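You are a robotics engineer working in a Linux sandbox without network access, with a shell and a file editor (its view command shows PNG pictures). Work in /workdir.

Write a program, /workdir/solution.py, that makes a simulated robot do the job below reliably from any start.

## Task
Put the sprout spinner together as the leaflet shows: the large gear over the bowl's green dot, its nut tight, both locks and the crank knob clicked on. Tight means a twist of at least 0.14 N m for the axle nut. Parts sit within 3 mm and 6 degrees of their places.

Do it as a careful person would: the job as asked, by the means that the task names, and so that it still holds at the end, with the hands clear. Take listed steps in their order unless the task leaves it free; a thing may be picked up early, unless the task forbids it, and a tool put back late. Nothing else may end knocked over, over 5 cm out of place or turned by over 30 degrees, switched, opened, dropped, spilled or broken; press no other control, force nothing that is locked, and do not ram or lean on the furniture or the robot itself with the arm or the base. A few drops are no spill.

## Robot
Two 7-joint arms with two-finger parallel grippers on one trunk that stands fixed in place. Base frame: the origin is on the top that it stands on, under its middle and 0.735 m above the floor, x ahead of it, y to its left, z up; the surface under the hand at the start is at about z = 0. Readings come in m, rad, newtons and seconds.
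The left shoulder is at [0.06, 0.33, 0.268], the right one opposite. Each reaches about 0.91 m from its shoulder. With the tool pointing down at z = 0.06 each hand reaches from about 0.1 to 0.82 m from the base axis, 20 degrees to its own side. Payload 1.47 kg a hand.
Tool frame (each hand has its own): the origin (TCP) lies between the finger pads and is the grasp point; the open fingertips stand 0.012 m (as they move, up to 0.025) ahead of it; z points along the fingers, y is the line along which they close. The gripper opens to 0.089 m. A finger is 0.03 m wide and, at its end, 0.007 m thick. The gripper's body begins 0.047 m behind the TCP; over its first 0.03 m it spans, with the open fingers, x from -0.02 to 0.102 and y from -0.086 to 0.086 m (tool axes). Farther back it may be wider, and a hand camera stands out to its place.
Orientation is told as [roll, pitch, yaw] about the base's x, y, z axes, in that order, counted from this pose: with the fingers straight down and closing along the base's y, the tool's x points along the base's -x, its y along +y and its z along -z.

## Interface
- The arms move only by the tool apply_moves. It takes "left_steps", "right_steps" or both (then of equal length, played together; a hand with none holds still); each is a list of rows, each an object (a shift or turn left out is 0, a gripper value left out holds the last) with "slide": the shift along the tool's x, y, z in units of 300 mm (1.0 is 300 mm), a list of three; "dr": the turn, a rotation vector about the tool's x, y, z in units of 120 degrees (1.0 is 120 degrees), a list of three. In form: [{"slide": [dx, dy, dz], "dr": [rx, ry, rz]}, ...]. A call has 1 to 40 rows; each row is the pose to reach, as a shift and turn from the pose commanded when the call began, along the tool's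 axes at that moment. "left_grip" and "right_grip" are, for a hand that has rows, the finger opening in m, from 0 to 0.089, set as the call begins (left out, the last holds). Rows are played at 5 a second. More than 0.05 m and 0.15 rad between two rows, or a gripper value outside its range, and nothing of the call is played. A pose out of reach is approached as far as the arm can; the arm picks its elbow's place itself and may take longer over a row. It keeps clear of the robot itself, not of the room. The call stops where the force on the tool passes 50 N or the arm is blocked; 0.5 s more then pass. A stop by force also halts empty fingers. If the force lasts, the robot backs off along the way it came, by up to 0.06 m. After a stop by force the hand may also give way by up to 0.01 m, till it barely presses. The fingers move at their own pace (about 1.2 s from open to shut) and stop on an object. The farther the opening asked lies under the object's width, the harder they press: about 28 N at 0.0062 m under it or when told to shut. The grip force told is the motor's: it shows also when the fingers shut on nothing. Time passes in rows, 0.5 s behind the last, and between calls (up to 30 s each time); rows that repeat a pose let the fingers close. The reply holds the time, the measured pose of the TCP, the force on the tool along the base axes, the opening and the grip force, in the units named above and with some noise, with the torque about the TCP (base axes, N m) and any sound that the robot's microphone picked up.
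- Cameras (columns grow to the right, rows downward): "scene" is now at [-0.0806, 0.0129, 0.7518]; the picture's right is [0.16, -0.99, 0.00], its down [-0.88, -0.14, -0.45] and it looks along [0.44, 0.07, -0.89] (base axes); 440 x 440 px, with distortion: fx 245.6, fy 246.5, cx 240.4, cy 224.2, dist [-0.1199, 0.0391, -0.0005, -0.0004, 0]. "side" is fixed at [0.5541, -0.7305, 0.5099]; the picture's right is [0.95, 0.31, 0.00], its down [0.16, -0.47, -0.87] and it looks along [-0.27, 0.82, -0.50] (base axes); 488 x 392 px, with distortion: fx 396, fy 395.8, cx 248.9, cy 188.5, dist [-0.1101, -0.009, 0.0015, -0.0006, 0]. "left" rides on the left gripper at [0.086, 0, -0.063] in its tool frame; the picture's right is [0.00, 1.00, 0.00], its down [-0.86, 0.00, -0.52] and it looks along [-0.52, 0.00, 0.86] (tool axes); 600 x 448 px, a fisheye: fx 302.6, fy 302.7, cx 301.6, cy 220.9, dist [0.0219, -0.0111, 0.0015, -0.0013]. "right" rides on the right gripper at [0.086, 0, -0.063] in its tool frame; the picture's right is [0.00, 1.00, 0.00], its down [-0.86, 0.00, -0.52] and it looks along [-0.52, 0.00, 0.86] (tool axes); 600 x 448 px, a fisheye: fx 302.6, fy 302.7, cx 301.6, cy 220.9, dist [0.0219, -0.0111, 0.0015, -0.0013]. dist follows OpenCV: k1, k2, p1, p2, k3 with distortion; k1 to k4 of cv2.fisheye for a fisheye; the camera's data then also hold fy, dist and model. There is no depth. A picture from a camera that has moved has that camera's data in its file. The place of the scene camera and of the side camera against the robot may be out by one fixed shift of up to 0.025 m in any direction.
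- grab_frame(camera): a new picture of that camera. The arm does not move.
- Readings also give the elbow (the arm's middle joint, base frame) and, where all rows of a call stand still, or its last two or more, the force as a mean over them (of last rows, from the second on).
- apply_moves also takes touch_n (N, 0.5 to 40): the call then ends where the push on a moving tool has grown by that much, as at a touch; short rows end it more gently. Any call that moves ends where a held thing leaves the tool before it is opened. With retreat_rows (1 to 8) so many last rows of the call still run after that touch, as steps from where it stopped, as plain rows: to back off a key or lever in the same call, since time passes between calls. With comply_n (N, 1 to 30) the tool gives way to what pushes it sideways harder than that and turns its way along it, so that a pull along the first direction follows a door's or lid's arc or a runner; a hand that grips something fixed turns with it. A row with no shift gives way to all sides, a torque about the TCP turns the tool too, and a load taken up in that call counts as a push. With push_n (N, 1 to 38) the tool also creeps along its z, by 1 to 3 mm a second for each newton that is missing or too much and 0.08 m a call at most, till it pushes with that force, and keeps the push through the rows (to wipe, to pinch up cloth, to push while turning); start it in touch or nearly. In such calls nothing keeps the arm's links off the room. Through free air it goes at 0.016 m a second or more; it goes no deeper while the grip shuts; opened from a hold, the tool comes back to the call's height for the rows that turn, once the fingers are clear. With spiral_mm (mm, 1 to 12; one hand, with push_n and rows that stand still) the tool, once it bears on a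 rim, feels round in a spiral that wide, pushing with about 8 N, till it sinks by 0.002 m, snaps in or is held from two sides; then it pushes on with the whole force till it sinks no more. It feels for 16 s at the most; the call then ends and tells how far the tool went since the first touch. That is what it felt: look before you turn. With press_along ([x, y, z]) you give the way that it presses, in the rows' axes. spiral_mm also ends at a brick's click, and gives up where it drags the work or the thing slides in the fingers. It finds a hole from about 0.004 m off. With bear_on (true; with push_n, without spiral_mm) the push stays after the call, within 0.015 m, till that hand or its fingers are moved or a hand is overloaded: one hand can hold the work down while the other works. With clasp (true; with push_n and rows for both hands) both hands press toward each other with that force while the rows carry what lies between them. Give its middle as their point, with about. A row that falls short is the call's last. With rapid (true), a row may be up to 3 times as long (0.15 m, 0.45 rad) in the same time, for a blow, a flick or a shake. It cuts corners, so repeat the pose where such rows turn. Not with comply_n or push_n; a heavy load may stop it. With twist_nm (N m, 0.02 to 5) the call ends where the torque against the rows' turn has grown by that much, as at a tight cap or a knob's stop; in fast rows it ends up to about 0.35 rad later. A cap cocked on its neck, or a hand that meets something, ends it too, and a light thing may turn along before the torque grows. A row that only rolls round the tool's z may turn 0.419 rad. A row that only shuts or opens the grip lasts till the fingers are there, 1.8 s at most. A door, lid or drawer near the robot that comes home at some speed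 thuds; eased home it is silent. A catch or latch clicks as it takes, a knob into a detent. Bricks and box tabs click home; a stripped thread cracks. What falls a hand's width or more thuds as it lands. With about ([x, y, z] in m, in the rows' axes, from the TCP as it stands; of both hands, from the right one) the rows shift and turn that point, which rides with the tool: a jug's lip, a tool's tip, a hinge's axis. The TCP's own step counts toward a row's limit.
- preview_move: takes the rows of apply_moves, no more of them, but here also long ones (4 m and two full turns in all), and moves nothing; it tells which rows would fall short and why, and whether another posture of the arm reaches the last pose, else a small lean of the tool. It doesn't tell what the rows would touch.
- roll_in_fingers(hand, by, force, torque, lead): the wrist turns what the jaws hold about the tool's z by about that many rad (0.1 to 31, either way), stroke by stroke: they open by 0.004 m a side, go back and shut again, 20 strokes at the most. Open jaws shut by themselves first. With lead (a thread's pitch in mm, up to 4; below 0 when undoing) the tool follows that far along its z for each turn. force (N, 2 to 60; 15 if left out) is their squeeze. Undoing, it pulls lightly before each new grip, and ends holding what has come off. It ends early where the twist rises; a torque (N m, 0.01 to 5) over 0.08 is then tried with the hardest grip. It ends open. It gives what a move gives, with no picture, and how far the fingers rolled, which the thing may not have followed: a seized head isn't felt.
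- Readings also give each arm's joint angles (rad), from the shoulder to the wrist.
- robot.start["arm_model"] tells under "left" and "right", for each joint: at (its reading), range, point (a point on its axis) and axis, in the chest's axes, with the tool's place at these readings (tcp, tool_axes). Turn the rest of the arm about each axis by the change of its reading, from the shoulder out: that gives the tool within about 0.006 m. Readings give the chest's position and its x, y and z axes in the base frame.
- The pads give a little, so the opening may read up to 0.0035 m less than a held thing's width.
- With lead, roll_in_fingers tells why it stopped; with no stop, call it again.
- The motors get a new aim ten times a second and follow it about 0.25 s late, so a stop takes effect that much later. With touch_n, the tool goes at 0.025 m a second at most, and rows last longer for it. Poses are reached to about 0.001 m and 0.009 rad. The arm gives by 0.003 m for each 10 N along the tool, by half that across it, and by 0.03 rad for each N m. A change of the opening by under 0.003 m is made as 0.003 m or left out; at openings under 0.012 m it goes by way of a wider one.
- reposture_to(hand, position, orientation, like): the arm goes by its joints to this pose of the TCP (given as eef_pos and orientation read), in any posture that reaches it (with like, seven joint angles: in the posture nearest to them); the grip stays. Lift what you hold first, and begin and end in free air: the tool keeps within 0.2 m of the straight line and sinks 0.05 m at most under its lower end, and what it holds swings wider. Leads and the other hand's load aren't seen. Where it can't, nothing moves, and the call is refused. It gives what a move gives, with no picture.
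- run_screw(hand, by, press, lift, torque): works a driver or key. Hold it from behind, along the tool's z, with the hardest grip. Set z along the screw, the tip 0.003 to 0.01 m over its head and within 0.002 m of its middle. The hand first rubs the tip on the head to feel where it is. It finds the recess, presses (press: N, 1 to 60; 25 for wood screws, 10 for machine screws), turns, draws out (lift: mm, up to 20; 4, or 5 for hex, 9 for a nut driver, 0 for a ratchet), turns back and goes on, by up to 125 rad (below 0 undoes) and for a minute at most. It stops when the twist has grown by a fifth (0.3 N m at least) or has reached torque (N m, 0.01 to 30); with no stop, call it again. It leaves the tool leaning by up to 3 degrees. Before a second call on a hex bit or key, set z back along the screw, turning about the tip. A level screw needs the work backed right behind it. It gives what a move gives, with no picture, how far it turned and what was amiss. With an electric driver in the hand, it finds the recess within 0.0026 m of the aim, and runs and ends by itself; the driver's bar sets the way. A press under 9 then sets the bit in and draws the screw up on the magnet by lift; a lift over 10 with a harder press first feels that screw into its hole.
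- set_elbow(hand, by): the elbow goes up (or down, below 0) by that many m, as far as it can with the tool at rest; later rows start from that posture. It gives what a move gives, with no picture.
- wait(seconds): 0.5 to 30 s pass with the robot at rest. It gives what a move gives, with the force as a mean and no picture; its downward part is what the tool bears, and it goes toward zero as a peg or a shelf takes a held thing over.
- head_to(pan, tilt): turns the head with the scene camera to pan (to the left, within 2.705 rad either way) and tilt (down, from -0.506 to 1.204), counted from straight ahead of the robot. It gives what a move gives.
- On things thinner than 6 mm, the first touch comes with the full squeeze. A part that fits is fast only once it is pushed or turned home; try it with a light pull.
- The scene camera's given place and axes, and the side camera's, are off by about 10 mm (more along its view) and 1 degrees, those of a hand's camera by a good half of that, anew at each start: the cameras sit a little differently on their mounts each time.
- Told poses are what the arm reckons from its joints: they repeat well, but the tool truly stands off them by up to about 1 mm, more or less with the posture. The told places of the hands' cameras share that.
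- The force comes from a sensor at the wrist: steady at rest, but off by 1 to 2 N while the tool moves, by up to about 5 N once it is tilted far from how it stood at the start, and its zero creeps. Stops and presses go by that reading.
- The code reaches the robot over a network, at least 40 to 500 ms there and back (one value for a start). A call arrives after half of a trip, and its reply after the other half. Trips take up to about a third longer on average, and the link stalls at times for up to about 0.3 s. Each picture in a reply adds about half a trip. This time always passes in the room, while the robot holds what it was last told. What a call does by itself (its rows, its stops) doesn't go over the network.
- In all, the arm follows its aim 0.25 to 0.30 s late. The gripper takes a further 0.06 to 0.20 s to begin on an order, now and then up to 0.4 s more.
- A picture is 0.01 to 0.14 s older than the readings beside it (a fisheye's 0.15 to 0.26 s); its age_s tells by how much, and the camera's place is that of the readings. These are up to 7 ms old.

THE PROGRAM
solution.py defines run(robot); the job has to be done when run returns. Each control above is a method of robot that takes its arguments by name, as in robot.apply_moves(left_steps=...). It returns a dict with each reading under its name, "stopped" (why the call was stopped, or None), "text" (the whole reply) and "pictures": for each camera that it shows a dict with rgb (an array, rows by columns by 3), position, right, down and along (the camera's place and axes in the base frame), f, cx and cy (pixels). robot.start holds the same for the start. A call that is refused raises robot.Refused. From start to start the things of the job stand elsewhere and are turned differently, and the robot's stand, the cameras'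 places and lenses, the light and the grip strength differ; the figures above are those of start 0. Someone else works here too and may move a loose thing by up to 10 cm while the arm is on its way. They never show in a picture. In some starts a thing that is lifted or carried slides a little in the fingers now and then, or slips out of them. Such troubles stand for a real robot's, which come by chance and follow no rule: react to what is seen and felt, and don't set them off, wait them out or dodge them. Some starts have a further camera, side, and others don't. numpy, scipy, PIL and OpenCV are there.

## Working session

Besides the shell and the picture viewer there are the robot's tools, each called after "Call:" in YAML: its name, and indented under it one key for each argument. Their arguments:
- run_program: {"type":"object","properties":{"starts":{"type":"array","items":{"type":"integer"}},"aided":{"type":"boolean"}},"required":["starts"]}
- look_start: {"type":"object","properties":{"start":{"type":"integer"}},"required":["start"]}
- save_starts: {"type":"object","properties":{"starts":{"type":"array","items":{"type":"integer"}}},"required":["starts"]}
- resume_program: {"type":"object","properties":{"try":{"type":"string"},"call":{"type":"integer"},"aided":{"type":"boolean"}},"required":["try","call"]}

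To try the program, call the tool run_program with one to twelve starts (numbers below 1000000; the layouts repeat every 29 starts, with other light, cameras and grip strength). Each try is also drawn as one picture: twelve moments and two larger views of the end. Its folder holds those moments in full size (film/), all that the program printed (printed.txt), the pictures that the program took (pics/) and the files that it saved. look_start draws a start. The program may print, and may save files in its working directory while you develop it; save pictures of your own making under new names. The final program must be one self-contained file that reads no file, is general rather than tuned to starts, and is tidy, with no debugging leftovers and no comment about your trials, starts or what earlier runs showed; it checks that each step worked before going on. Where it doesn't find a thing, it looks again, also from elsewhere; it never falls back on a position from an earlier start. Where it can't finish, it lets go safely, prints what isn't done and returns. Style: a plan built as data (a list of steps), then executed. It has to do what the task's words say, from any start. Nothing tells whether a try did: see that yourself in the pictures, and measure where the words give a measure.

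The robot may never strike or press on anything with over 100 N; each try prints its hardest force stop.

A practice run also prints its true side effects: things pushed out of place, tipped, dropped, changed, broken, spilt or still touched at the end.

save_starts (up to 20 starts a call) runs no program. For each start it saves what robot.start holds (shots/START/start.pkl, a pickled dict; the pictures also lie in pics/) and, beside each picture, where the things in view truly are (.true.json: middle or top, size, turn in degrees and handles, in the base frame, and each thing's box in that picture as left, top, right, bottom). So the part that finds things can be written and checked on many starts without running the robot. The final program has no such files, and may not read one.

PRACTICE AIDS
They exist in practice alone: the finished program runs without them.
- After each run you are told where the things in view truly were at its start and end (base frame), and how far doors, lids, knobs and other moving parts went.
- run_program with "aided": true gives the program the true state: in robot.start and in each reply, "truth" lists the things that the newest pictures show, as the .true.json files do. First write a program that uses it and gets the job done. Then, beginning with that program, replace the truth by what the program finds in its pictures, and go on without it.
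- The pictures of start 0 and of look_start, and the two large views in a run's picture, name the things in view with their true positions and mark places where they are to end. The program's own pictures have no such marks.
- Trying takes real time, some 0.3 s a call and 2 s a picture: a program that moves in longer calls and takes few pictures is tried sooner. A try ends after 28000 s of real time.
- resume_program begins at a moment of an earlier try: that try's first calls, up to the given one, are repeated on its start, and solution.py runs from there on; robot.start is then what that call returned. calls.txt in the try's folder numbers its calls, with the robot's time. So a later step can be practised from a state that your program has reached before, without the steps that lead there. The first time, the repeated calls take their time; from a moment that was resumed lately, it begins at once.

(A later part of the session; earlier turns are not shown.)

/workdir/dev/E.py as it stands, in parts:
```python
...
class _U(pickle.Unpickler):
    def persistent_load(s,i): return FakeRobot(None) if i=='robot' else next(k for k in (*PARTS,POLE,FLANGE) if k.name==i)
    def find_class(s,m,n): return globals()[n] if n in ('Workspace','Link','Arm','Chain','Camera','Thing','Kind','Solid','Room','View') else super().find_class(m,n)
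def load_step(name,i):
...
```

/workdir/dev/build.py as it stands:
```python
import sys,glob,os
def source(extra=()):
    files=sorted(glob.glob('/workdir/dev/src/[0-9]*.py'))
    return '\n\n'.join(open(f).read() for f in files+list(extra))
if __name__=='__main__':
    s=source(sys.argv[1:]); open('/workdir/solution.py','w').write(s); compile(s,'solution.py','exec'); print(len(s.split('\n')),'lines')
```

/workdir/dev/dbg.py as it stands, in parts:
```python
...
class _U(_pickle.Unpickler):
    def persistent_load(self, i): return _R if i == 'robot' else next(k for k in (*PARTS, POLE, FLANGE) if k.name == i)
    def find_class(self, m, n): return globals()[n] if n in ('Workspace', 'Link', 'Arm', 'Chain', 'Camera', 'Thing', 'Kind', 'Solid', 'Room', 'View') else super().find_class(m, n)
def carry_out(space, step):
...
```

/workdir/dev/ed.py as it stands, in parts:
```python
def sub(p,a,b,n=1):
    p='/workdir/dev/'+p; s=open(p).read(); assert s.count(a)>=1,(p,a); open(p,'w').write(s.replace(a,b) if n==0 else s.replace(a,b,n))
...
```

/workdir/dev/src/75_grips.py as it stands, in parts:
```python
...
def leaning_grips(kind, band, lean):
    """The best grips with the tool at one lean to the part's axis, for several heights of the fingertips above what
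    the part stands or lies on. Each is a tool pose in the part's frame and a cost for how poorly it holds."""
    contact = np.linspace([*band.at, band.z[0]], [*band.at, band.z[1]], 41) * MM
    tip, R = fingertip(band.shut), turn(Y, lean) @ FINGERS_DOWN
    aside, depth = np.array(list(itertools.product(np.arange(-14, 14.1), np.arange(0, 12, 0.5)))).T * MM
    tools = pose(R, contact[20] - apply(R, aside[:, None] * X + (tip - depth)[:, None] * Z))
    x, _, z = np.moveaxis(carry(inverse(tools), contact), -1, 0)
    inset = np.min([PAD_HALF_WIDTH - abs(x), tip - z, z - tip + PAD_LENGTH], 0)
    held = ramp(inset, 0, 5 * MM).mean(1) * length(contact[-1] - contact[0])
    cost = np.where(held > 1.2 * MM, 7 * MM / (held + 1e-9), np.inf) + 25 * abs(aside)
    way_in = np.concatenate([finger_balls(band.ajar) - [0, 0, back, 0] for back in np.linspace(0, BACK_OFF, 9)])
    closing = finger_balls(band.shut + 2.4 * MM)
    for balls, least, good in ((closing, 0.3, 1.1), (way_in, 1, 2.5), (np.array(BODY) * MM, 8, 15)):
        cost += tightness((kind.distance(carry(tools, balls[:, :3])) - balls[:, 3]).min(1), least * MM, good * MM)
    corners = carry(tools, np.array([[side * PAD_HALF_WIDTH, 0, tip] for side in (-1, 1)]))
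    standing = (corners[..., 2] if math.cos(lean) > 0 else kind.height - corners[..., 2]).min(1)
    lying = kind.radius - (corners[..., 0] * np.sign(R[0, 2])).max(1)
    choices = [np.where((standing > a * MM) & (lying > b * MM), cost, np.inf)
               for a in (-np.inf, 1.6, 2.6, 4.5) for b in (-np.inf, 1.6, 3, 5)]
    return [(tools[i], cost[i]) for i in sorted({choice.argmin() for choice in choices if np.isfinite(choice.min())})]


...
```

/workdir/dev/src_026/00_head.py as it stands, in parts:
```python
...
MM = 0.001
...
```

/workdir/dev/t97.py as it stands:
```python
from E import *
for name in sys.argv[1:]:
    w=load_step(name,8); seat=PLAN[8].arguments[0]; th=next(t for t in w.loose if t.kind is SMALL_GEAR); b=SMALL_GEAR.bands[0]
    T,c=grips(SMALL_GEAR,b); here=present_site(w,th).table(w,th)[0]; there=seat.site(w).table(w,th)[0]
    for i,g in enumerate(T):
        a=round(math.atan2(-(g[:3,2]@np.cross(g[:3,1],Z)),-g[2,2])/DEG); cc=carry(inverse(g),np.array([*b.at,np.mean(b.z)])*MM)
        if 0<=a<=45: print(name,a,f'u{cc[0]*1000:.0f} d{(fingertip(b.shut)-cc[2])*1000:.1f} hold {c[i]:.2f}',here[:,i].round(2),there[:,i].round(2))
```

```bash
cd /workdir/dev; sed -i "s/'Solid','Room','View')/'Solid','Room','View','Band')/" E.py; sed -i "s/'Solid', 'Room', 'View')/'Solid', 'Room', 'View', 'Band')/" dbg.py; python t97.py 026_29 026_33 2>&1 | cut -c1-200
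```

```text
026_29 0 u0 d4.0 hold 1.01 [1.09 1.22] [inf inf]
026_29 15 u-0 d3.0 hold 1.26 [0.2  0.17] [0.73 0.72]
026_29 15 u3 d2.5 hold 1.35 [0.2  0.17] [0.25 0.24]
026_29 15 u4 d2.5 hold 1.37 [0.2  0.17] [0.26 0.24]
026_29 15 u6 d3.0 hold 1.41 [0.2  0.17] [0.27 0.23]
026_29 30 u-12 d3.0 hold 1.55 [0.44 1.31] [0.87 0.49]
026_29 30 u1 d0.5 hold 2.18 [0.44 0.92] [0.76 1.04]
026_29 30 u2 d0.0 hold 2.66 [0.44 0.91] [0.7 1. ]
026_29 30 u3 d0.5 hold 2.56 [0.52 0.92] [0.71 1.01]
026_29 30 u5 d0.5 hold 2.66 [0.74 0.92] [0.74 1.05]
026_29 30 u7 d1.0 hold 2.25 [1.7  1.59] [1.25 1.53]
026_29 45 u-12 d2.5 hold 1.57 [0.81  inf] [inf inf]
026_33 0 u0 d4.0 hold 1.01 [0. 0.] [inf inf]
026_33 15 u-0 d3.0 hold 1.26 [0.18 0.18] [1.57  inf]
026_33 15 u3 d2.5 hold 1.35 [0.18 0.18] [0.34 1.13]
026_33 15 u4 d2.5 hold 1.37 [0.18 0.18] [0.26 1.06]
026_33 15 u6 d3.0 hold 1.41 [0.18 0.18] [0.27 1.09]
026_33 30 u-12 d3.0 hold 1.55 [0.38 0.36] [0.58 0.93]
026_33 30 u1 d0.5 hold 2.18 [0.38 0.36] [1.87  inf]
026_33 30 u2 d0.0 hold 2.66 [0.38 0.36] [1.83  inf]
026_33 30 u3 d0.5 hold 2.56 [0.38 0.36] [1.8 inf]
026_33 30 u5 d0.5 hold 2.66 [0.37 0.36] [1.75  inf]
026_33 30 u7 d1.0 hold 2.25 [1.02 1.01] [2.27  inf]
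026_33 45 u-12 d2.5 hold 1.57 [0.57 0.55] [inf inf]
```

```bash
cd /workdir/dev; cat > e1.py <<'E'
from ed import *
p='src/75_grips.py'
sub(p,'''    choices = [np.where((standing > a * MM) & (lying > b * MM), cost, np.inf)
               for a in (-np.inf, 1.6, 2.6, 4.5) for b in (-np.inf, 1.6, 3, 5)]
''','''    limits = [(standing > a * MM) & (lying > b * MM) for a in (-np.inf, 1.6, 2.6, 4.5) for b in (-np.inf, 1.6, 3, 5)]
    limits += [side * aside > 4.5 * MM for side in (-1, 1) if lean == 0]
    choices = [np.where(limit, cost, np.inf) for limit in limits]
''')
sub(p,'''the part stands or lies on. Each is a tool pose in the part's frame and a cost for how poorly it holds."""''','''the part stands or lies on, and with an upright tool also a little to either side. Each is a tool pose in the part's
    frame and a cost for how poorly it holds."""''')
E
python e1.py; python t97.py 026_29 026_33 026_36 2>&1 | grep " 0 u\| 15 u3"; (timeout 560 python t40.py 0 1 2 3 > /tmp/a.txt 2>&1 &) ; timeout 560 python t40.py 9 11 12 16 > /tmp/b.txt 2>&1; sleep 10; cat /tmp/a.txt /tmp/b.txt | grep -v -i "gimbal\|getattr" | sed 's/| large.*//' | cut -c1-330
```

```text
026_29 0 u-5 d4.0 hold 1.13 [0.83 0.96] [0.27 0.  ]
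026_29 0 u0 d4.0 hold 1.01 [1.09 1.22] [inf inf]
026_29 0 u5 d4.0 hold 1.13 [1.01 1.1 ] [0. 0.]
026_29 15 u3 d2.5 hold 1.35 [0.2  0.17] [0.25 0.24]
026_33 0 u-5 d4.0 hold 1.13 [0. 0.] [0.   0.66]
026_33 0 u0 d4.0 hold 1.01 [0. 0.] [inf inf]
026_33 0 u5 d4.0 hold 1.13 [0. 0.] [0.   0.24]
026_33 15 u3 d2.5 hold 1.35 [0.18 0.18] [0.34 1.13]
026_36 0 u-5 d4.0 hold 1.13 [inf inf] [0.  0.4]
026_36 0 u0 d4.0 hold 1.01 [inf inf] [inf inf]
026_36 0 u5 d4.0 hold 1.13 [inf inf] [0. 0.]
026_36 15 u3 d2.5 hold 1.35 [inf inf] [0.23 0.2 ]
0 sim 381 cpu 34 baske:l a7 u-1 d5 t8 | drive:l a-0 u0 d12 t0 | lid:l a-0 u0 d11 t0 | lock:r a-30 u10 d5 t30 | lock:l a-30 u11 d2 t30 | small:r a15 u3 d3 t15 
1 sim 362 cpu 21 baske:l a7 u-1 d4 t8 | drive:l a-0 u0 d12 t0 | lid:r a0 u-0 d11 t5 | lock:r a-15 u-0 d2 t15 | lock:r a-0 u0 d6 t0 | small:l a0 u5 d4 t0 
2 sim 446 cpu 35 baske:l a-30 u11 d5 t30 | drive:l a0 u-0 d11 t0 | lid:r a-0 u-0 d11 t0 | lock:l a-30 u10 d4 t30 | lock:r a-30 u11 d2 t30 | small:r a-15 u-3 d2 t16 
3 sim 384 cpu 21 baske:r a8 u-1 d5 t7 | drive:l a-7 u0 d12 t3 | lid:r a0 u-0 d11 t0 | lock:r a-15 u-8 d0 t15 | lock:r a-15 u7 d2 t15 | small:r a-15 u-6 d3 t15 
9 sim 384 cpu 34 baske:r a8 u-1 d4 t6 | drive:l a-8 u0 d12 t7 | lid:r a0 u-0 d11 t0 | lock:r a-15 u0 d2 t15 | lock:l a30 u-11 d2 t33 | small:r a-30 u12 d3 t30 
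11 sim 390 cpu 21 baske:l a15 u-4 d3 t15 | drive:l a8 u-0 d12 t1 | lid:r a0 u-0 d11 t0 | lock:l a-30 u11 d2 t34 | lock:r a-30 u10 d4 t30 | small:l a15 u3 d2 t9 
12 sim 375 cpu 21 baske:l a15 u-4 d3 t15 | drive:l a-7 u0 d12 t7 | lid:l a-0 u-0 d11 t0 | lock:l a0 u0 d6 t0 | lock:l a-90 u11 d4 t5 RELAY90 [5s] | lock:l a-45 u-8 d1 t45 | small:l a0 u5 d4 t1 
16 sim 428 cpu 28 baske:l a-30 u11 d5 t30 | drive:l a-15 u-0 d11 t15 | lid:r a0 u0 d11 t0 | lock:r a-75 u8 d1 t15 | lock:r a-30 u10 d4 t30 | small:r a-0 u5 d4 t0 
```

```bash
cd /workdir; python dev/build.py dev/rec.py dev/dbg.py; cp -r dev/src dev/src_027
```

```text
2505 lines
```

Call:
run_program:
  starts: [48,26,28,34,6,47,70,54,56,39,51,38]
  aided: true

```text
start 48: the program ran to its end; ended at 967 s after 403 calls; force stops 0; side effects: none; picture: runs/027_start48/film.png
truly, at the start (base frame, m): spinner bowl middle [0.335, 0.299, 0.052], turned -82.0 degrees; spinner basket middle [0.16, 0.527, 0.039], turned -6.0 degrees; drive disc middle [0.356, 0.735, 0.032], turned -93.0 degrees; spinner lid middle [0.404, -0.084, 0.024], turned 11.0 degrees; small gear middle [0.474, 0.653, 0.02], turned -24.0 degrees; large gear middle [0.127, 0.074, 0.016], turned -117.0 degrees; lid lock middle [0.421, 0.429, 0.009], turned 174.0 degrees; lid lock middle [0.254, -0.207, 0.01], turned -54.0 degrees; axle nut middle [0.236, 0.044, 0.023], turned 140.0 degrees; black crank knob middle [0.198, -0.113, 0.02], turned 36.0 degrees; spinner parts board middle [0.313, 0.007, 0.005], turned -85.0 degrees; sprout spinner leaflet middle [0.613, 0.267, 0.133], turned -92.0 degrees; spinner parts board middle [0.329, 0.594, 0.005], turned -95.0 degrees
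truly, at the end (base frame, m): spinner bowl middle [0.334, 0.3, 0.052], turned -85.0 degrees; spinner basket middle [0.334, 0.3, 0.04], turned -94.0 degrees; drive disc middle [0.334, 0.3, 0.087], turned -97.0 degrees; spinner lid middle [0.334, 0.3, 0.1], turned -85.0 degrees; small gear middle [0.334, 0.3, 0.1], turned -39.0 degrees; large gear middle [0.286, 0.296, 0.101], turned -78.0 degrees; lid lock middle [0.341, 0.208, 0.101], turned -16.0 degrees; lid lock middle [0.326, 0.392, 0.101], turned -73.0 degrees; axle nut middle [0.286, 0.297, 0.118], turned -138.0 degrees; black crank knob middle [0.291, 0.271, 0.12], turned -122.0 degrees; spinner parts board middle [0.313, 0.007, 0.005], turned -85.0 degrees; napkin middle [0.281, -0.294, 0.022], its own corners [[0.389, -0.296, 0.006], [0.291, -0.258, 0.001], [0.171, -0.268, 0.001], [0.261, -0.352, 0.001]], 16% lying open
The spinner is put together.

start 26: the program ran to its end; ended at 933 s after 409 calls; force stops 0; side effects: none; picture: runs/027_start26/film.png
truly, at the start (base frame, m): spinner bowl middle [0.29, 0.107, 0.052], turned -90.0 degrees; spinner basket middle [0.229, 0.299, 0.04], turned -90.0 degrees; drive disc middle [0.376, 0.518, 0.032], turned -26.0 degrees; spinner lid middle [0.409, -0.248, 0.024], turned 178.0 degrees; small gear middle [0.209, 0.555, 0.01], turned -180.0 degrees; large gear middle [0.405, -0.096, 0.021], turned 78.0 degrees; lid lock middle [0.42, 0.304, 0.02], turned -151.0 degrees; lid lock middle [0.24, -0.057, 0.01], turned -76.0 degrees; axle nut middle [0.263, -0.399, 0.013], turned 12.0 degrees; black crank knob middle [0.309, -0.13, 0.02], turned 25.0 degrees; sprout spinner leaflet middle [0.607, 0.102, 0.133], turned -89.0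 degrees; spinner parts board middle [0.328, 0.377, 0.005], turned -91.0 degrees; spinner parts board middle [0.328, -0.223, 0.005], turned -91.0 degrees
truly, at the end (base frame, m): spinner bowl middle [0.29, 0.107, 0.052], turned -90.0 degrees; spinner basket middle [0.29, 0.107, 0.04], turned -130.0 degrees; drive disc middle [0.29, 0.107, 0.087], turned -113.0 degrees; spinner lid middle [0.29, 0.107, 0.1], turned -90.0 degrees; small gear middle [0.29, 0.107, 0.1], turned 7.0 degrees; large gear middle [0.242, 0.107, 0.101], turned 146.0 degrees; lid lock middle [0.291, 0.199, 0.101], turned -169.0 degrees; lid lock middle [0.289, 0.015, 0.101], turned -51.0 degrees; axle nut middle [0.242, 0.107, 0.118], turned 175.0 degrees; black crank knob middle [0.221, 0.122, 0.12], turned 159.0 degrees; sprout spinner leaflet middle [0.607, 0.102, 0.133], turned -89.0 degrees; spinner parts board middle [0.328, -0.223, 0.005], turned -91.0 degrees; spinner parts board middle [0.328, 0.377, 0.005], turned -91.0 degrees
The spinner is put together.

start 28: the program ran to its end; ended at 967 s after 442 calls; force stops 0; side effects: none; picture: runs/027_start28/film.png
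truly, at the start (base frame, m): spinner bowl middle [0.311, 0.091, 0.052], turned -90.0 degrees; spinner basket middle [0.166, 0.47, 0.037], turned -4.0 degrees; drive disc middle [0.395, 0.526, 0.032], turned 31.0 degrees; spinner lid middle [0.392, -0.208, 0.024], turned -88.0 degrees; small gear middle [0.277, 0.232, 0.015], turned 117.0 degrees; large gear middle [0.217, -0.135, 0.021], turned 49.0 degrees; lid lock middle [0.504, 0.41, 0.01], turned 163.0 degrees; lid lock middle [0.22, -0.287, 0.02], turned 56.0 degrees; axle nut middle [0.205, -0.327, 0.023], turned -168.0 degrees; black crank knob middle [0.377, -0.051, 0.01], turned 32.0 degrees; spinner parts board middle [0.342, 0.382, 0.005], turned -88.0 degrees; sprout spinner leaflet middle [0.621, 0.084, 0.133], turned -92.0 degrees; spinner parts board middle [0.333, -0.23, 0.005], turned -88.0 degrees
truly, at the end (base frame, m): spinner bowl middle [0.31, 0.092, 0.052], turned -92.0 degrees; spinner basket middle [0.311, 0.092, 0.04], turned -101.0 degrees; drive disc middle [0.31, 0.092, 0.087], turned 36.0 degrees; spinner lid middle [0.31, 0.091, 0.1], turned -92.0 degrees; small gear middle [0.31, 0.092, 0.1], turned -87.0 degrees; large gear middle [0.261, 0.093, 0.101], turned 39.0 degrees; lid lock middle [0.313, 0.183, 0.101], turned 52.0 degrees; lid lock middle [0.308, 0.0, 0.101], turned 109.0 degrees; axle nut middle [0.262, 0.093, 0.118], turned 150.0 degrees; black crank knob middle [0.282, 0.109, 0.12], turned 64.0 degrees; napkin middle [0.281, -0.494, 0.022], its own corners [[0.389, -0.496, 0.006], [0.291, -0.458, 0.001], [0.171, -0.468, 0.001], [0.26, -0.552, 0.001]], 16% lying open; spinner parts board middle [0.333, -0.23, 0.005], turned -88.0 degrees
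drive disc onto the basket: the drive disc slipped out of the fingers
drive disc onto the basket: the drive disc slipped out of the fingers
lid on, its axle over the green dot: the lid slipped out of the fingers
click the knob onto the crank pin: the fingers met something on their way to the knob
The spinner is put together.

start 34: the program ran to its end; ended at 1082 s after 616 calls; force stops 1, the hardest at 50 N; side effects: none; picture: runs/027_start34/film.png
truly, at the start (base frame, m): spinner bowl middle [0.341, -0.171, 0.052], turned -86.0 degrees; spinner basket middle [0.451, 0.204, 0.04], turned -58.0 degrees; drive disc middle [0.201, 0.233, 0.033], turned -108.0 degrees; spinner lid middle [0.4, -0.5, 0.024], turned -90.0 degrees; small gear middle [0.441, 0.022, 0.02], turned -107.0 degrees; large gear middle [0.162, -0.433, 0.016], turned 152.0 degrees; lid lock middle [0.156, -0.006, 0.01], turned 154.0 degrees; lid lock middle [0.249, -0.699, 0.01], turned -16.0 degrees; axle nut middle [0.442, -0.321, 0.013], turned 69.0 degrees; black crank knob middle [0.318, -0.35, 0.01], turned 167.0 degrees; spinner parts board middle [0.338, 0.116, 0.005], turned -92.0 degrees; sprout spinner leaflet middle [0.617, -0.186, 0.133], turned -91.0 degrees; spinner parts board middle [0.34, -0.52, 0.005], turned -90.0 degrees
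truly, at the end (base frame, m): spinner bowl middle [0.341, -0.171, 0.052], turned -86.0 degrees; spinner basket middle [0.341, -0.172, 0.04], turned -125.0 degrees; drive disc middle [0.341, -0.171, 0.087], turned -67.0 degrees; spinner lid middle [0.341, -0.172, 0.1], turned -86.0 degrees; small gear middle [0.442, 0.022, 0.02], turned -107.0 degrees; large gear middle [0.162, -0.433, 0.016], turned 152.0 degrees; lid lock middle [0.156, -0.006, 0.01], turned 154.0 degrees; lid lock middle [0.347, -0.263, 0.101], turned 115.0 degrees; axle nut middle [0.442, -0.321, 0.013], turned 69.0 degrees; black crank knob middle [0.318, -0.35, 0.01], turned 167.0 degrees; sprout spinner leaflet middle [0.63, -0.205, 0.133], turned -94.0 degrees; spinner parts board middle [0.338, 0.116, 0.005], turned -92.0 degrees; spinner parts board middle [0.34, -0.52, 0.005], turned -90.0 degrees
find the bowl and its green dot: the green dot does not show on either side of the bowl
click the first lock on: no grip on the lock leads to its seat
click the first lock on: no grip on the lock leads to its seat
click the first lock on: no grip on the lock leads to its seat
click the first lock on: no grip on the lock leads to its seat
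click the first lock on: no grip on the lock leads to its seat
click the first lock on: no grip on the lock leads to its seat
click the first lock on: no grip on the lock leads to its seat
click the first lock on: no grip on the lock leads to its seat
click the first lock on: no grip on the lock leads to its seat
click the second lock on: the lock is lost: it is not where it was seen
click the second lock on: the lock is lost: it is not where it was seen
click the second lock on: the lock is lost: it is not where it was seen
click the second lock on: no arm gets to where it is needed
click the second lock on: no grip on the lock leads to its seat
click the second lock on: the lock is lost: it is not where it was seen
click the second lock on: the lock is lost: it is not where it was seen
click the second lock on: the lock is lost: it is not where it was seen
click the second lock on: the lock is lost: it is not where it was seen
click the second lock on: the lock is lost: it is not where it was seen
Not done: click the second lock on; small gear onto the shaft; large gear onto the axle; screw the nut tight; click the knob onto the crank pin; take the hands clear

start 6: the program ran to its end; ended at 1011 s after 438 calls; force stops 0; side effects: none; picture: runs/027_start6/film.png
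truly, at the start (base frame, m): spinner bowl middle [0.34, -0.023, 0.052], turned -123.0 degrees; spinner basket middle [0.188, 0.22, 0.04], turned 176.0 degrees; drive disc middle [0.453, 0.335, 0.033], turned 92.0 degrees; spinner lid middle [0.438, -0.354, 0.024], turned 168.0 degrees; small gear middle [0.225, 0.458, 0.01], turned 98.0 degrees; large gear middle [0.24, -0.23, 0.021], turned -93.0 degrees; lid lock middle [0.179, 0.122, 0.01], turned -176.0 degrees; lid lock middle [0.155, -0.21, 0.009], turned -93.0 degrees; axle nut middle [0.321, -0.508, 0.013], turned 27.0 degrees; black crank knob middle [0.151, -0.388, 0.013], turned 136.0 degrees; spinner parts board middle [0.33, 0.294, 0.005], turned -89.0 degrees; sprout spinner leaflet middle [0.624, -0.007, 0.133], turned -91.0 degrees; spinner parts board middle [0.32, -0.32, 0.005], turned -93.0 degrees
truly, at the end (base frame, m): spinner bowl middle [0.34, -0.023, 0.052], turned -123.0 degrees; spinner basket middle [0.34, -0.023, 0.04], turned 167.0 degrees; drive disc middle [0.34, -0.023, 0.087], turned 54.0 degrees; spinner lid middle [0.34, -0.022, 0.1], turned -123.0 degrees; small gear middle [0.34, -0.023, 0.1], turned -131.0 degrees; large gear middle [0.299, 0.004, 0.101], turned -4.0 degrees; lid lock middle [0.389, 0.055, 0.101], turned -140.0 degrees; lid lock middle [0.29, -0.1, 0.101], turned -59.0 degrees; axle nut middle [0.299, 0.004, 0.118], turned 52.0 degrees; black crank knob middle [0.325, 0.002, 0.12], turned -15.0 degrees; napkin middle [0.282, -0.594, 0.022], its own corners [[0.389, -0.596, 0.006], [0.291, -0.558, 0.001], [0.171, -0.568, 0.001], [0.261, -0.652, 0.001]], 16% lying open; spinner parts board middle [0.33, 0.294, 0.005], turned -89.0 degrees
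The spinner is put together.

start 47: the program ran to its end; ended at 863 s after 380 calls; force stops 0; side effects: none; picture: runs/027_start47/film.png
truly, at the start (base frame, m): spinner bowl middle [0.314, -0.088, 0.052], turned -86.0 degrees; spinner basket middle [0.186, 0.137, 0.04], turned -60.0 degrees; drive disc middle [0.372, 0.295, 0.033], turned 167.0 degrees; spinner lid middle [0.419, -0.467, 0.024], turned -28.0 degrees; small gear middle [0.425, 0.158, 0.02], turned -144.0 degrees; large gear middle [0.202, -0.304, 0.021], turned 112.0 degrees; lid lock middle [0.136, 0.248, 0.01], turned 75.0 degrees; lid lock middle [0.432, -0.222, 0.01], turned -55.0 degrees; axle nut middle [0.233, -0.507, 0.023], turned 25.0 degrees; black crank knob middle [0.208, -0.58, 0.01], turned 156.0 degrees; sprout spinner leaflet middle [0.628, -0.106, 0.133], turned -88.0 degrees; spinner parts board middle [0.306, 0.217, 0.005], turned -81.0 degrees; spinner parts board middle [0.34, -0.42, 0.005], turned -90.0 degrees
truly, at the end (base frame, m): spinner bowl middle [0.314, -0.088, 0.052], turned -87.0 degrees; spinner basket middle [0.314, -0.088, 0.04], turned -64.0 degrees; drive disc middle [0.314, -0.088, 0.087], turned 83.0 degrees; spinner lid middle [0.314, -0.088, 0.1], turned -87.0 degrees; small gear middle [0.314, -0.088, 0.1], turned -97.0 degrees; large gear middle [0.265, -0.091, 0.101], turned 85.0 degrees; lid lock middle [0.309, 0.004, 0.101], turned 81.0 degrees; lid lock middle [0.319, -0.18, 0.101], turned -88.0 degrees; axle nut middle [0.266, -0.091, 0.118], turned 127.0 degrees; black crank knob middle [0.267, -0.065, 0.12], turned 85.0 degrees; spinner parts board middle [0.306, 0.217, 0.005], turned -81.0 degrees
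lid on, its axle over the green dot: the fingers did not shut on the lid as they should
The spinner is put together.

start 70: the program ran to its end; ended at 895 s after 403 calls; force stops 0; side effects: none; picture: runs/027_start70/film.png
truly, at the start (base frame, m): spinner bowl middle [0.291, 0.311, 0.052], turned -90.0 degrees; spinner basket middle [0.186, 0.525, 0.04], turned -147.0 degrees; drive disc middle [0.437, 0.724, 0.033], turned 1.0 degrees; spinner lid middle [0.4, 0.0, 0.024], turned -90.0 degrees; small gear middle [0.181, 0.665, 0.02], turned 135.0 degrees; large gear middle [0.448, 0.154, 0.011], turned 4.0 degrees; lid lock middle [0.321, 0.552, 0.02], turned -31.0 degrees; lid lock middle [0.227, -0.165, 0.009], turned -179.0 degrees; axle nut middle [0.159, 0.09, 0.013], turned 7.0 degrees; black crank knob middle [0.355, -0.138, 0.019], turned 96.0 degrees; spinner parts board middle [0.34, -0.02, 0.005], turned -90.0 degrees; spinner parts board middle [0.31, 0.597, 0.005], turned -81.0 degrees; sprout spinner leaflet middle [0.618, 0.314, 0.133], turned -91.0 degrees; napkin middle [0.281, -0.294, 0.022], its own corners [[0.389, -0.296, 0.006], [0.291, -0.258, 0.001], [0.171, -0.268, 0.001], [0.261, -0.352, 0.001]], 16% lying open
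truly, at the end (base frame, m): spinner bowl middle [0.29, 0.312, 0.052], turned -92.0 degrees; spinner basket middle [0.289, 0.312, 0.04], turned 141.0 degrees; drive disc middle [0.29, 0.312, 0.087], turned 169.0 degrees; spinner lid middle [0.289, 0.312, 0.1], turned -91.0 degrees; small gear middle [0.29, 0.312, 0.1], turned 109.0 degrees; large gear middle [0.241, 0.314, 0.101], turned 69.0 degrees; lid lock middle [0.287, 0.22, 0.101], turned -82.0 degrees; lid lock middle [0.292, 0.404, 0.101], turned 153.0 degrees; axle nut middle [0.241, 0.313, 0.118], turned 86.0 degrees; black crank knob middle [0.251, 0.338, 0.12], turned 90.0 degrees; sprout spinner leaflet middle [0.618, 0.314, 0.133], turned -91.0 degrees; spinner parts board middle [0.31, 0.597, 0.005], turned -81.0 degrees
drive disc onto the basket: the drive disc slipped out of the fingers
The spinner is put together.

start 54: the program ran to its end; ended at 877 s after 345 calls; force stops 0; side effects: none; picture: runs/027_start54/film.png
truly, at the start (base frame, m): spinner bowl middle [0.316, 0.29, 0.052], turned -89.0 degrees; spinner basket middle [0.187, 0.526, 0.04], turned 76.0 degrees; drive disc middle [0.309, 0.75, 0.03], turned 79.0 degrees; spinner lid middle [0.374, 0.033, 0.024], turned -93.0 degrees; small gear middle [0.355, 0.508, 0.02], turned 154.0 degrees; large gear middle [0.154, 0.135, 0.018], turned 54.0 degrees; lid lock middle [0.432, 0.49, 0.02], turned 140.0 degrees; lid lock middle [0.309, -0.136, 0.01], turned 67.0 degrees; axle nut middle [0.239, -0.078, 0.023], turned 19.0 degrees; black crank knob middle [0.336, -0.099, 0.019], turned 36.0 degrees; sprout spinner leaflet middle [0.601, 0.295, 0.133], turned -89.0 degrees; spinner parts board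 middle [0.313, 0.016, 0.005], turned -93.0 degrees; spinner parts board middle [0.31, 0.585, 0.005], turned -85.0 degrees
truly, at the end (base frame, m): spinner bowl middle [0.314, 0.292, 0.052], turned -92.0 degrees; spinner basket middle [0.315, 0.292, 0.04], turned 0.0 degrees; drive disc middle [0.315, 0.292, 0.087], turned 72.0 degrees; spinner lid middle [0.314, 0.292, 0.1], turned -92.0 degrees; small gear middle [0.315, 0.292, 0.1], turned -166.0 degrees; large gear middle [0.266, 0.294, 0.101], turned 127.0 degrees; lid lock middle [0.311, 0.2, 0.101], turned 88.0 degrees; lid lock middle [0.318, 0.384, 0.101], turned 57.0 degrees; axle nut middle [0.266, 0.293, 0.118], turned 124.0 degrees; black crank knob middle [0.251, 0.314, 0.12], turned 86.0 degrees; sprout spinner leaflet middle [0.601, 0.295, 0.133], turned -89.0 degrees
The spinner is put together.

start 56: the program ran to its end; ended at 954 s after 430 calls; force stops 0; side effects: none; picture: runs/027_start56/film.png
truly, at the start (base frame, m): spinner bowl middle [0.341, -0.083, 0.052], turned -86.0 degrees; spinner basket middle [0.16, 0.145, 0.038], turned 30.0 degrees; drive disc middle [0.463, 0.276, 0.033], turned -160.0 degrees; spinner lid middle [0.378, -0.404, 0.024], turned -76.0 degrees; small gear middle [0.384, 0.063, 0.015], turned -108.0 degrees; large gear middle [0.187, -0.366, 0.02], turned 145.0 degrees; lid lock middle [0.353, 0.252, 0.02], turned -65.0 degrees; lid lock middle [0.393, -0.246, 0.01], turned 158.0 degrees; axle nut middle [0.207, -0.468, 0.023], turned -109.0 degrees; black crank knob middle [0.171, -0.271, 0.01], turned -139.0 degrees; spinner parts board middle [0.322, 0.205, 0.005], turned -84.0 degrees; sprout spinner leaflet middle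 [0.617, -0.136, 0.133], turned -92.0 degrees; spinner parts board middle [0.34, -0.42, 0.005], turned -90.0 degrees
truly, at the end (base frame, m): spinner bowl middle [0.34, -0.083, 0.052], turned -86.0 degrees; spinner basket middle [0.34, -0.083, 0.04], turned 104.0 degrees; drive disc middle [0.34, -0.083, 0.087], turned 111.0 degrees; spinner lid middle [0.34, -0.083, 0.1], turned -85.0 degrees; small gear middle [0.34, -0.083, 0.1], turned 53.0 degrees; large gear middle [0.293, -0.087, 0.101], turned -46.0 degrees; lid lock middle [0.333, 0.009, 0.101], turned -35.0 degrees; lid lock middle [0.347, -0.175, 0.101], turned 150.0 degrees; axle nut middle [0.292, -0.087, 0.118], turned 4.0 degrees; black crank knob middle [0.311, -0.106, 0.12], turned -43.0 degrees; spinner parts board middle [0.322, 0.205, 0.005], turned -84.0 degrees
screw the nut tight: the nut is lost: it is not where it was seen
The spinner is put together.

start 39: the program ran to its end; ended at 838 s after 377 calls; force stops 0; side effects: none; picture: runs/027_start39/film.png
truly, at the start (base frame, m): spinner bowl middle [0.293, -0.087, 0.052], turned -81.0 degrees; spinner basket middle [0.232, 0.174, 0.04], turned 10.0 degrees; drive disc middle [0.494, 0.206, 0.031], turned 22.0 degrees; spinner lid middle [0.403, -0.391, 0.024], turned -85.0 degrees; small gear middle [0.185, 0.346, 0.01], turned -20.0 degrees; large gear middle [0.158, -0.481, 0.017], turned 104.0 degrees; lid lock middle [0.277, 0.374, 0.01], turned 73.0 degrees; lid lock middle [0.222, -0.248, 0.01], turned -44.0 degrees; axle nut middle [0.158, -0.264, 0.013], turned -38.0 degrees; black crank knob middle [0.424, -0.188, 0.01], turned -134.0 degrees; sprout spinner leaflet middle [0.633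, -0.145, 0.133], turned -90.0 degrees; spinner parts board middle [0.329, 0.2, 0.005], turned -88.0 degrees
truly, at the end (base frame, m): spinner bowl middle [0.293, -0.087, 0.052], turned -81.0 degrees; spinner basket middle [0.293, -0.086, 0.04], turned -46.0 degrees; drive disc middle [0.293, -0.087, 0.087], turned -2.0 degrees; spinner lid middle [0.293, -0.086, 0.1], turned -81.0 degrees; small gear middle [0.293, -0.086, 0.1], turned 119.0 degrees; large gear middle [0.245, -0.093, 0.101], turned 115.0 degrees; lid lock middle [0.279, 0.004, 0.101], turned 22.0 degrees; lid lock middle [0.307, -0.178, 0.101], turned -5.0 degrees; axle nut middle [0.245, -0.093, 0.118], turned 0.0 degrees; black crank knob middle [0.234, -0.07, 0.12], turned 81.0 degrees; spinner parts board middle [0.329, 0.2, 0.005], turned -88.0 degrees; spinner parts board middle [0.33, -0.441, 0.005], turned -91.0 degrees; napkin middle [0.281, -0.694, 0.022], its own corners [[0.389, -0.696, 0.006], [0.291, -0.658, 0.001], [0.171, -0.668, 0.001], [0.26, -0.752, 0.001]], 16% lying open
The spinner is put together.

start 51: the program ran to its end; ended at 1004 s after 412 calls; force stops 0; side effects: none; picture: runs/027_start51/film.png
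truly, at the start (base frame, m): spinner bowl middle [0.317, -0.214, 0.052], turned -86.0 degrees; spinner basket middle [0.169, 0.002, 0.04], turned -8.0 degrees; drive disc middle [0.438, 0.207, 0.033], turned -118.0 degrees; spinner lid middle [0.487, -0.548, 0.024], turned 171.0 degrees; small gear middle [0.351, 0.041, 0.02], turned 25.0 degrees; large gear middle [0.257, -0.574, 0.021], turned -47.0 degrees; lid lock middle [0.278, 0.26, 0.012], turned 171.0 degrees; lid lock middle [0.345, -0.352, 0.01], turned -168.0 degrees; axle nut middle [0.171, -0.503, 0.013], turned 67.0 degrees; black crank knob middle [0.221, -0.678, 0.02], turned -167.0 degrees; spinner parts board middle [0.311, 0.098, 0.005], turned -96.0 degrees; sprout spinner leaflet middle [0.621, -0.208, 0.133], turned -88.0 degrees; spinner parts board middle [0.339, -0.541, 0.005], turned -87.0 degrees
truly, at the end (base frame, m): spinner bowl middle [0.317, -0.214, 0.052], turned -87.0 degrees; spinner basket middle [0.317, -0.214, 0.04], turned 11.0 degrees; drive disc middle [0.317, -0.214, 0.087], turned 164.0 degrees; spinner lid middle [0.317, -0.214, 0.1], turned -86.0 degrees; small gear middle [0.317, -0.215, 0.1], turned 162.0 degrees; large gear middle [0.269, -0.217, 0.101], turned 42.0 degrees; lid lock middle [0.312, -0.122, 0.101], turned -61.0 degrees; lid lock middle [0.323, -0.306, 0.101], turned -141.0 degrees; axle nut middle [0.269, -0.217, 0.118], turned -85.0 degrees; black crank knob middle [0.289, -0.2, 0.12], turned 86.0 degrees; sprout spinner leaflet middle [0.621, -0.208, 0.133], turned -88.0 degrees; spinner parts board middle [0.311, 0.098, 0.005], turned -96.0 degrees
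The spinner is put together.

start 38: the program ran to its end; ended at 890 s after 397 calls; force stops 0; side effects: none; picture: runs/027_start38/film.png
truly, at the start (base frame, m): spinner bowl middle [0.293, -0.228, 0.052], turned -94.0 degrees; spinner basket middle [0.297, 0.004, 0.04], turned -55.0 degrees; drive disc middle [0.457, 0.2, 0.033], turned -167.0 degrees; spinner lid middle [0.4, -0.5, 0.024], turned -90.0 degrees; small gear middle [0.157, 0.028, 0.01], turned -23.0 degrees; large gear middle [0.177, -0.398, 0.018], turned -162.0 degrees; lid lock middle [0.222, 0.252, 0.01], turned -117.0 degrees; lid lock middle [0.32, -0.644, 0.02], turned -70.0 degrees; axle nut middle [0.162, -0.496, 0.013], turned -17.0 degrees; black crank knob middle [0.227, -0.632, 0.019], turned 109.0 degrees; napkin middle [0.282, -0.794, 0.022], its own corners [[0.389, -0.796, 0.006], [0.292, -0.758, 0.001], [0.171, -0.768, 0.001], [0.261, -0.852, 0.001]], 16% lying open; spinner parts board middle [0.34, 0.1, 0.005], turned -90.0 degrees; spinner parts board middle [0.34, -0.52, 0.005], turned -90.0 degrees
truly, at the end (base frame, m): spinner bowl middle [0.294, -0.228, 0.052], turned -96.0 degrees; spinner basket middle [0.294, -0.228, 0.04], turned 144.0 degrees; drive disc middle [0.293, -0.228, 0.087], turned 163.0 degrees; spinner lid middle [0.293, -0.228, 0.1], turned -96.0 degrees; small gear middle [0.293, -0.228, 0.1], turned -74.0 degrees; large gear middle [0.245, -0.223, 0.101], turned -157.0 degrees; lid lock middle [0.303, -0.137, 0.101], turned -84.0 degrees; lid lock middle [0.284, -0.32, 0.101], turned -43.0 degrees; axle nut middle [0.246, -0.224, 0.118], turned 163.0 degrees; black crank knob middle [0.221, -0.233, 0.12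], turned 159.0 degrees; spinner parts board middle [0.34, 0.1, 0.005], turned -90.0 degrees; sprout spinner leaflet middle [0.623, -0.218, 0.133], turned -90.0 degrees
basket onto the centre pin: the right arm has no free way
The spinner is put together.
```

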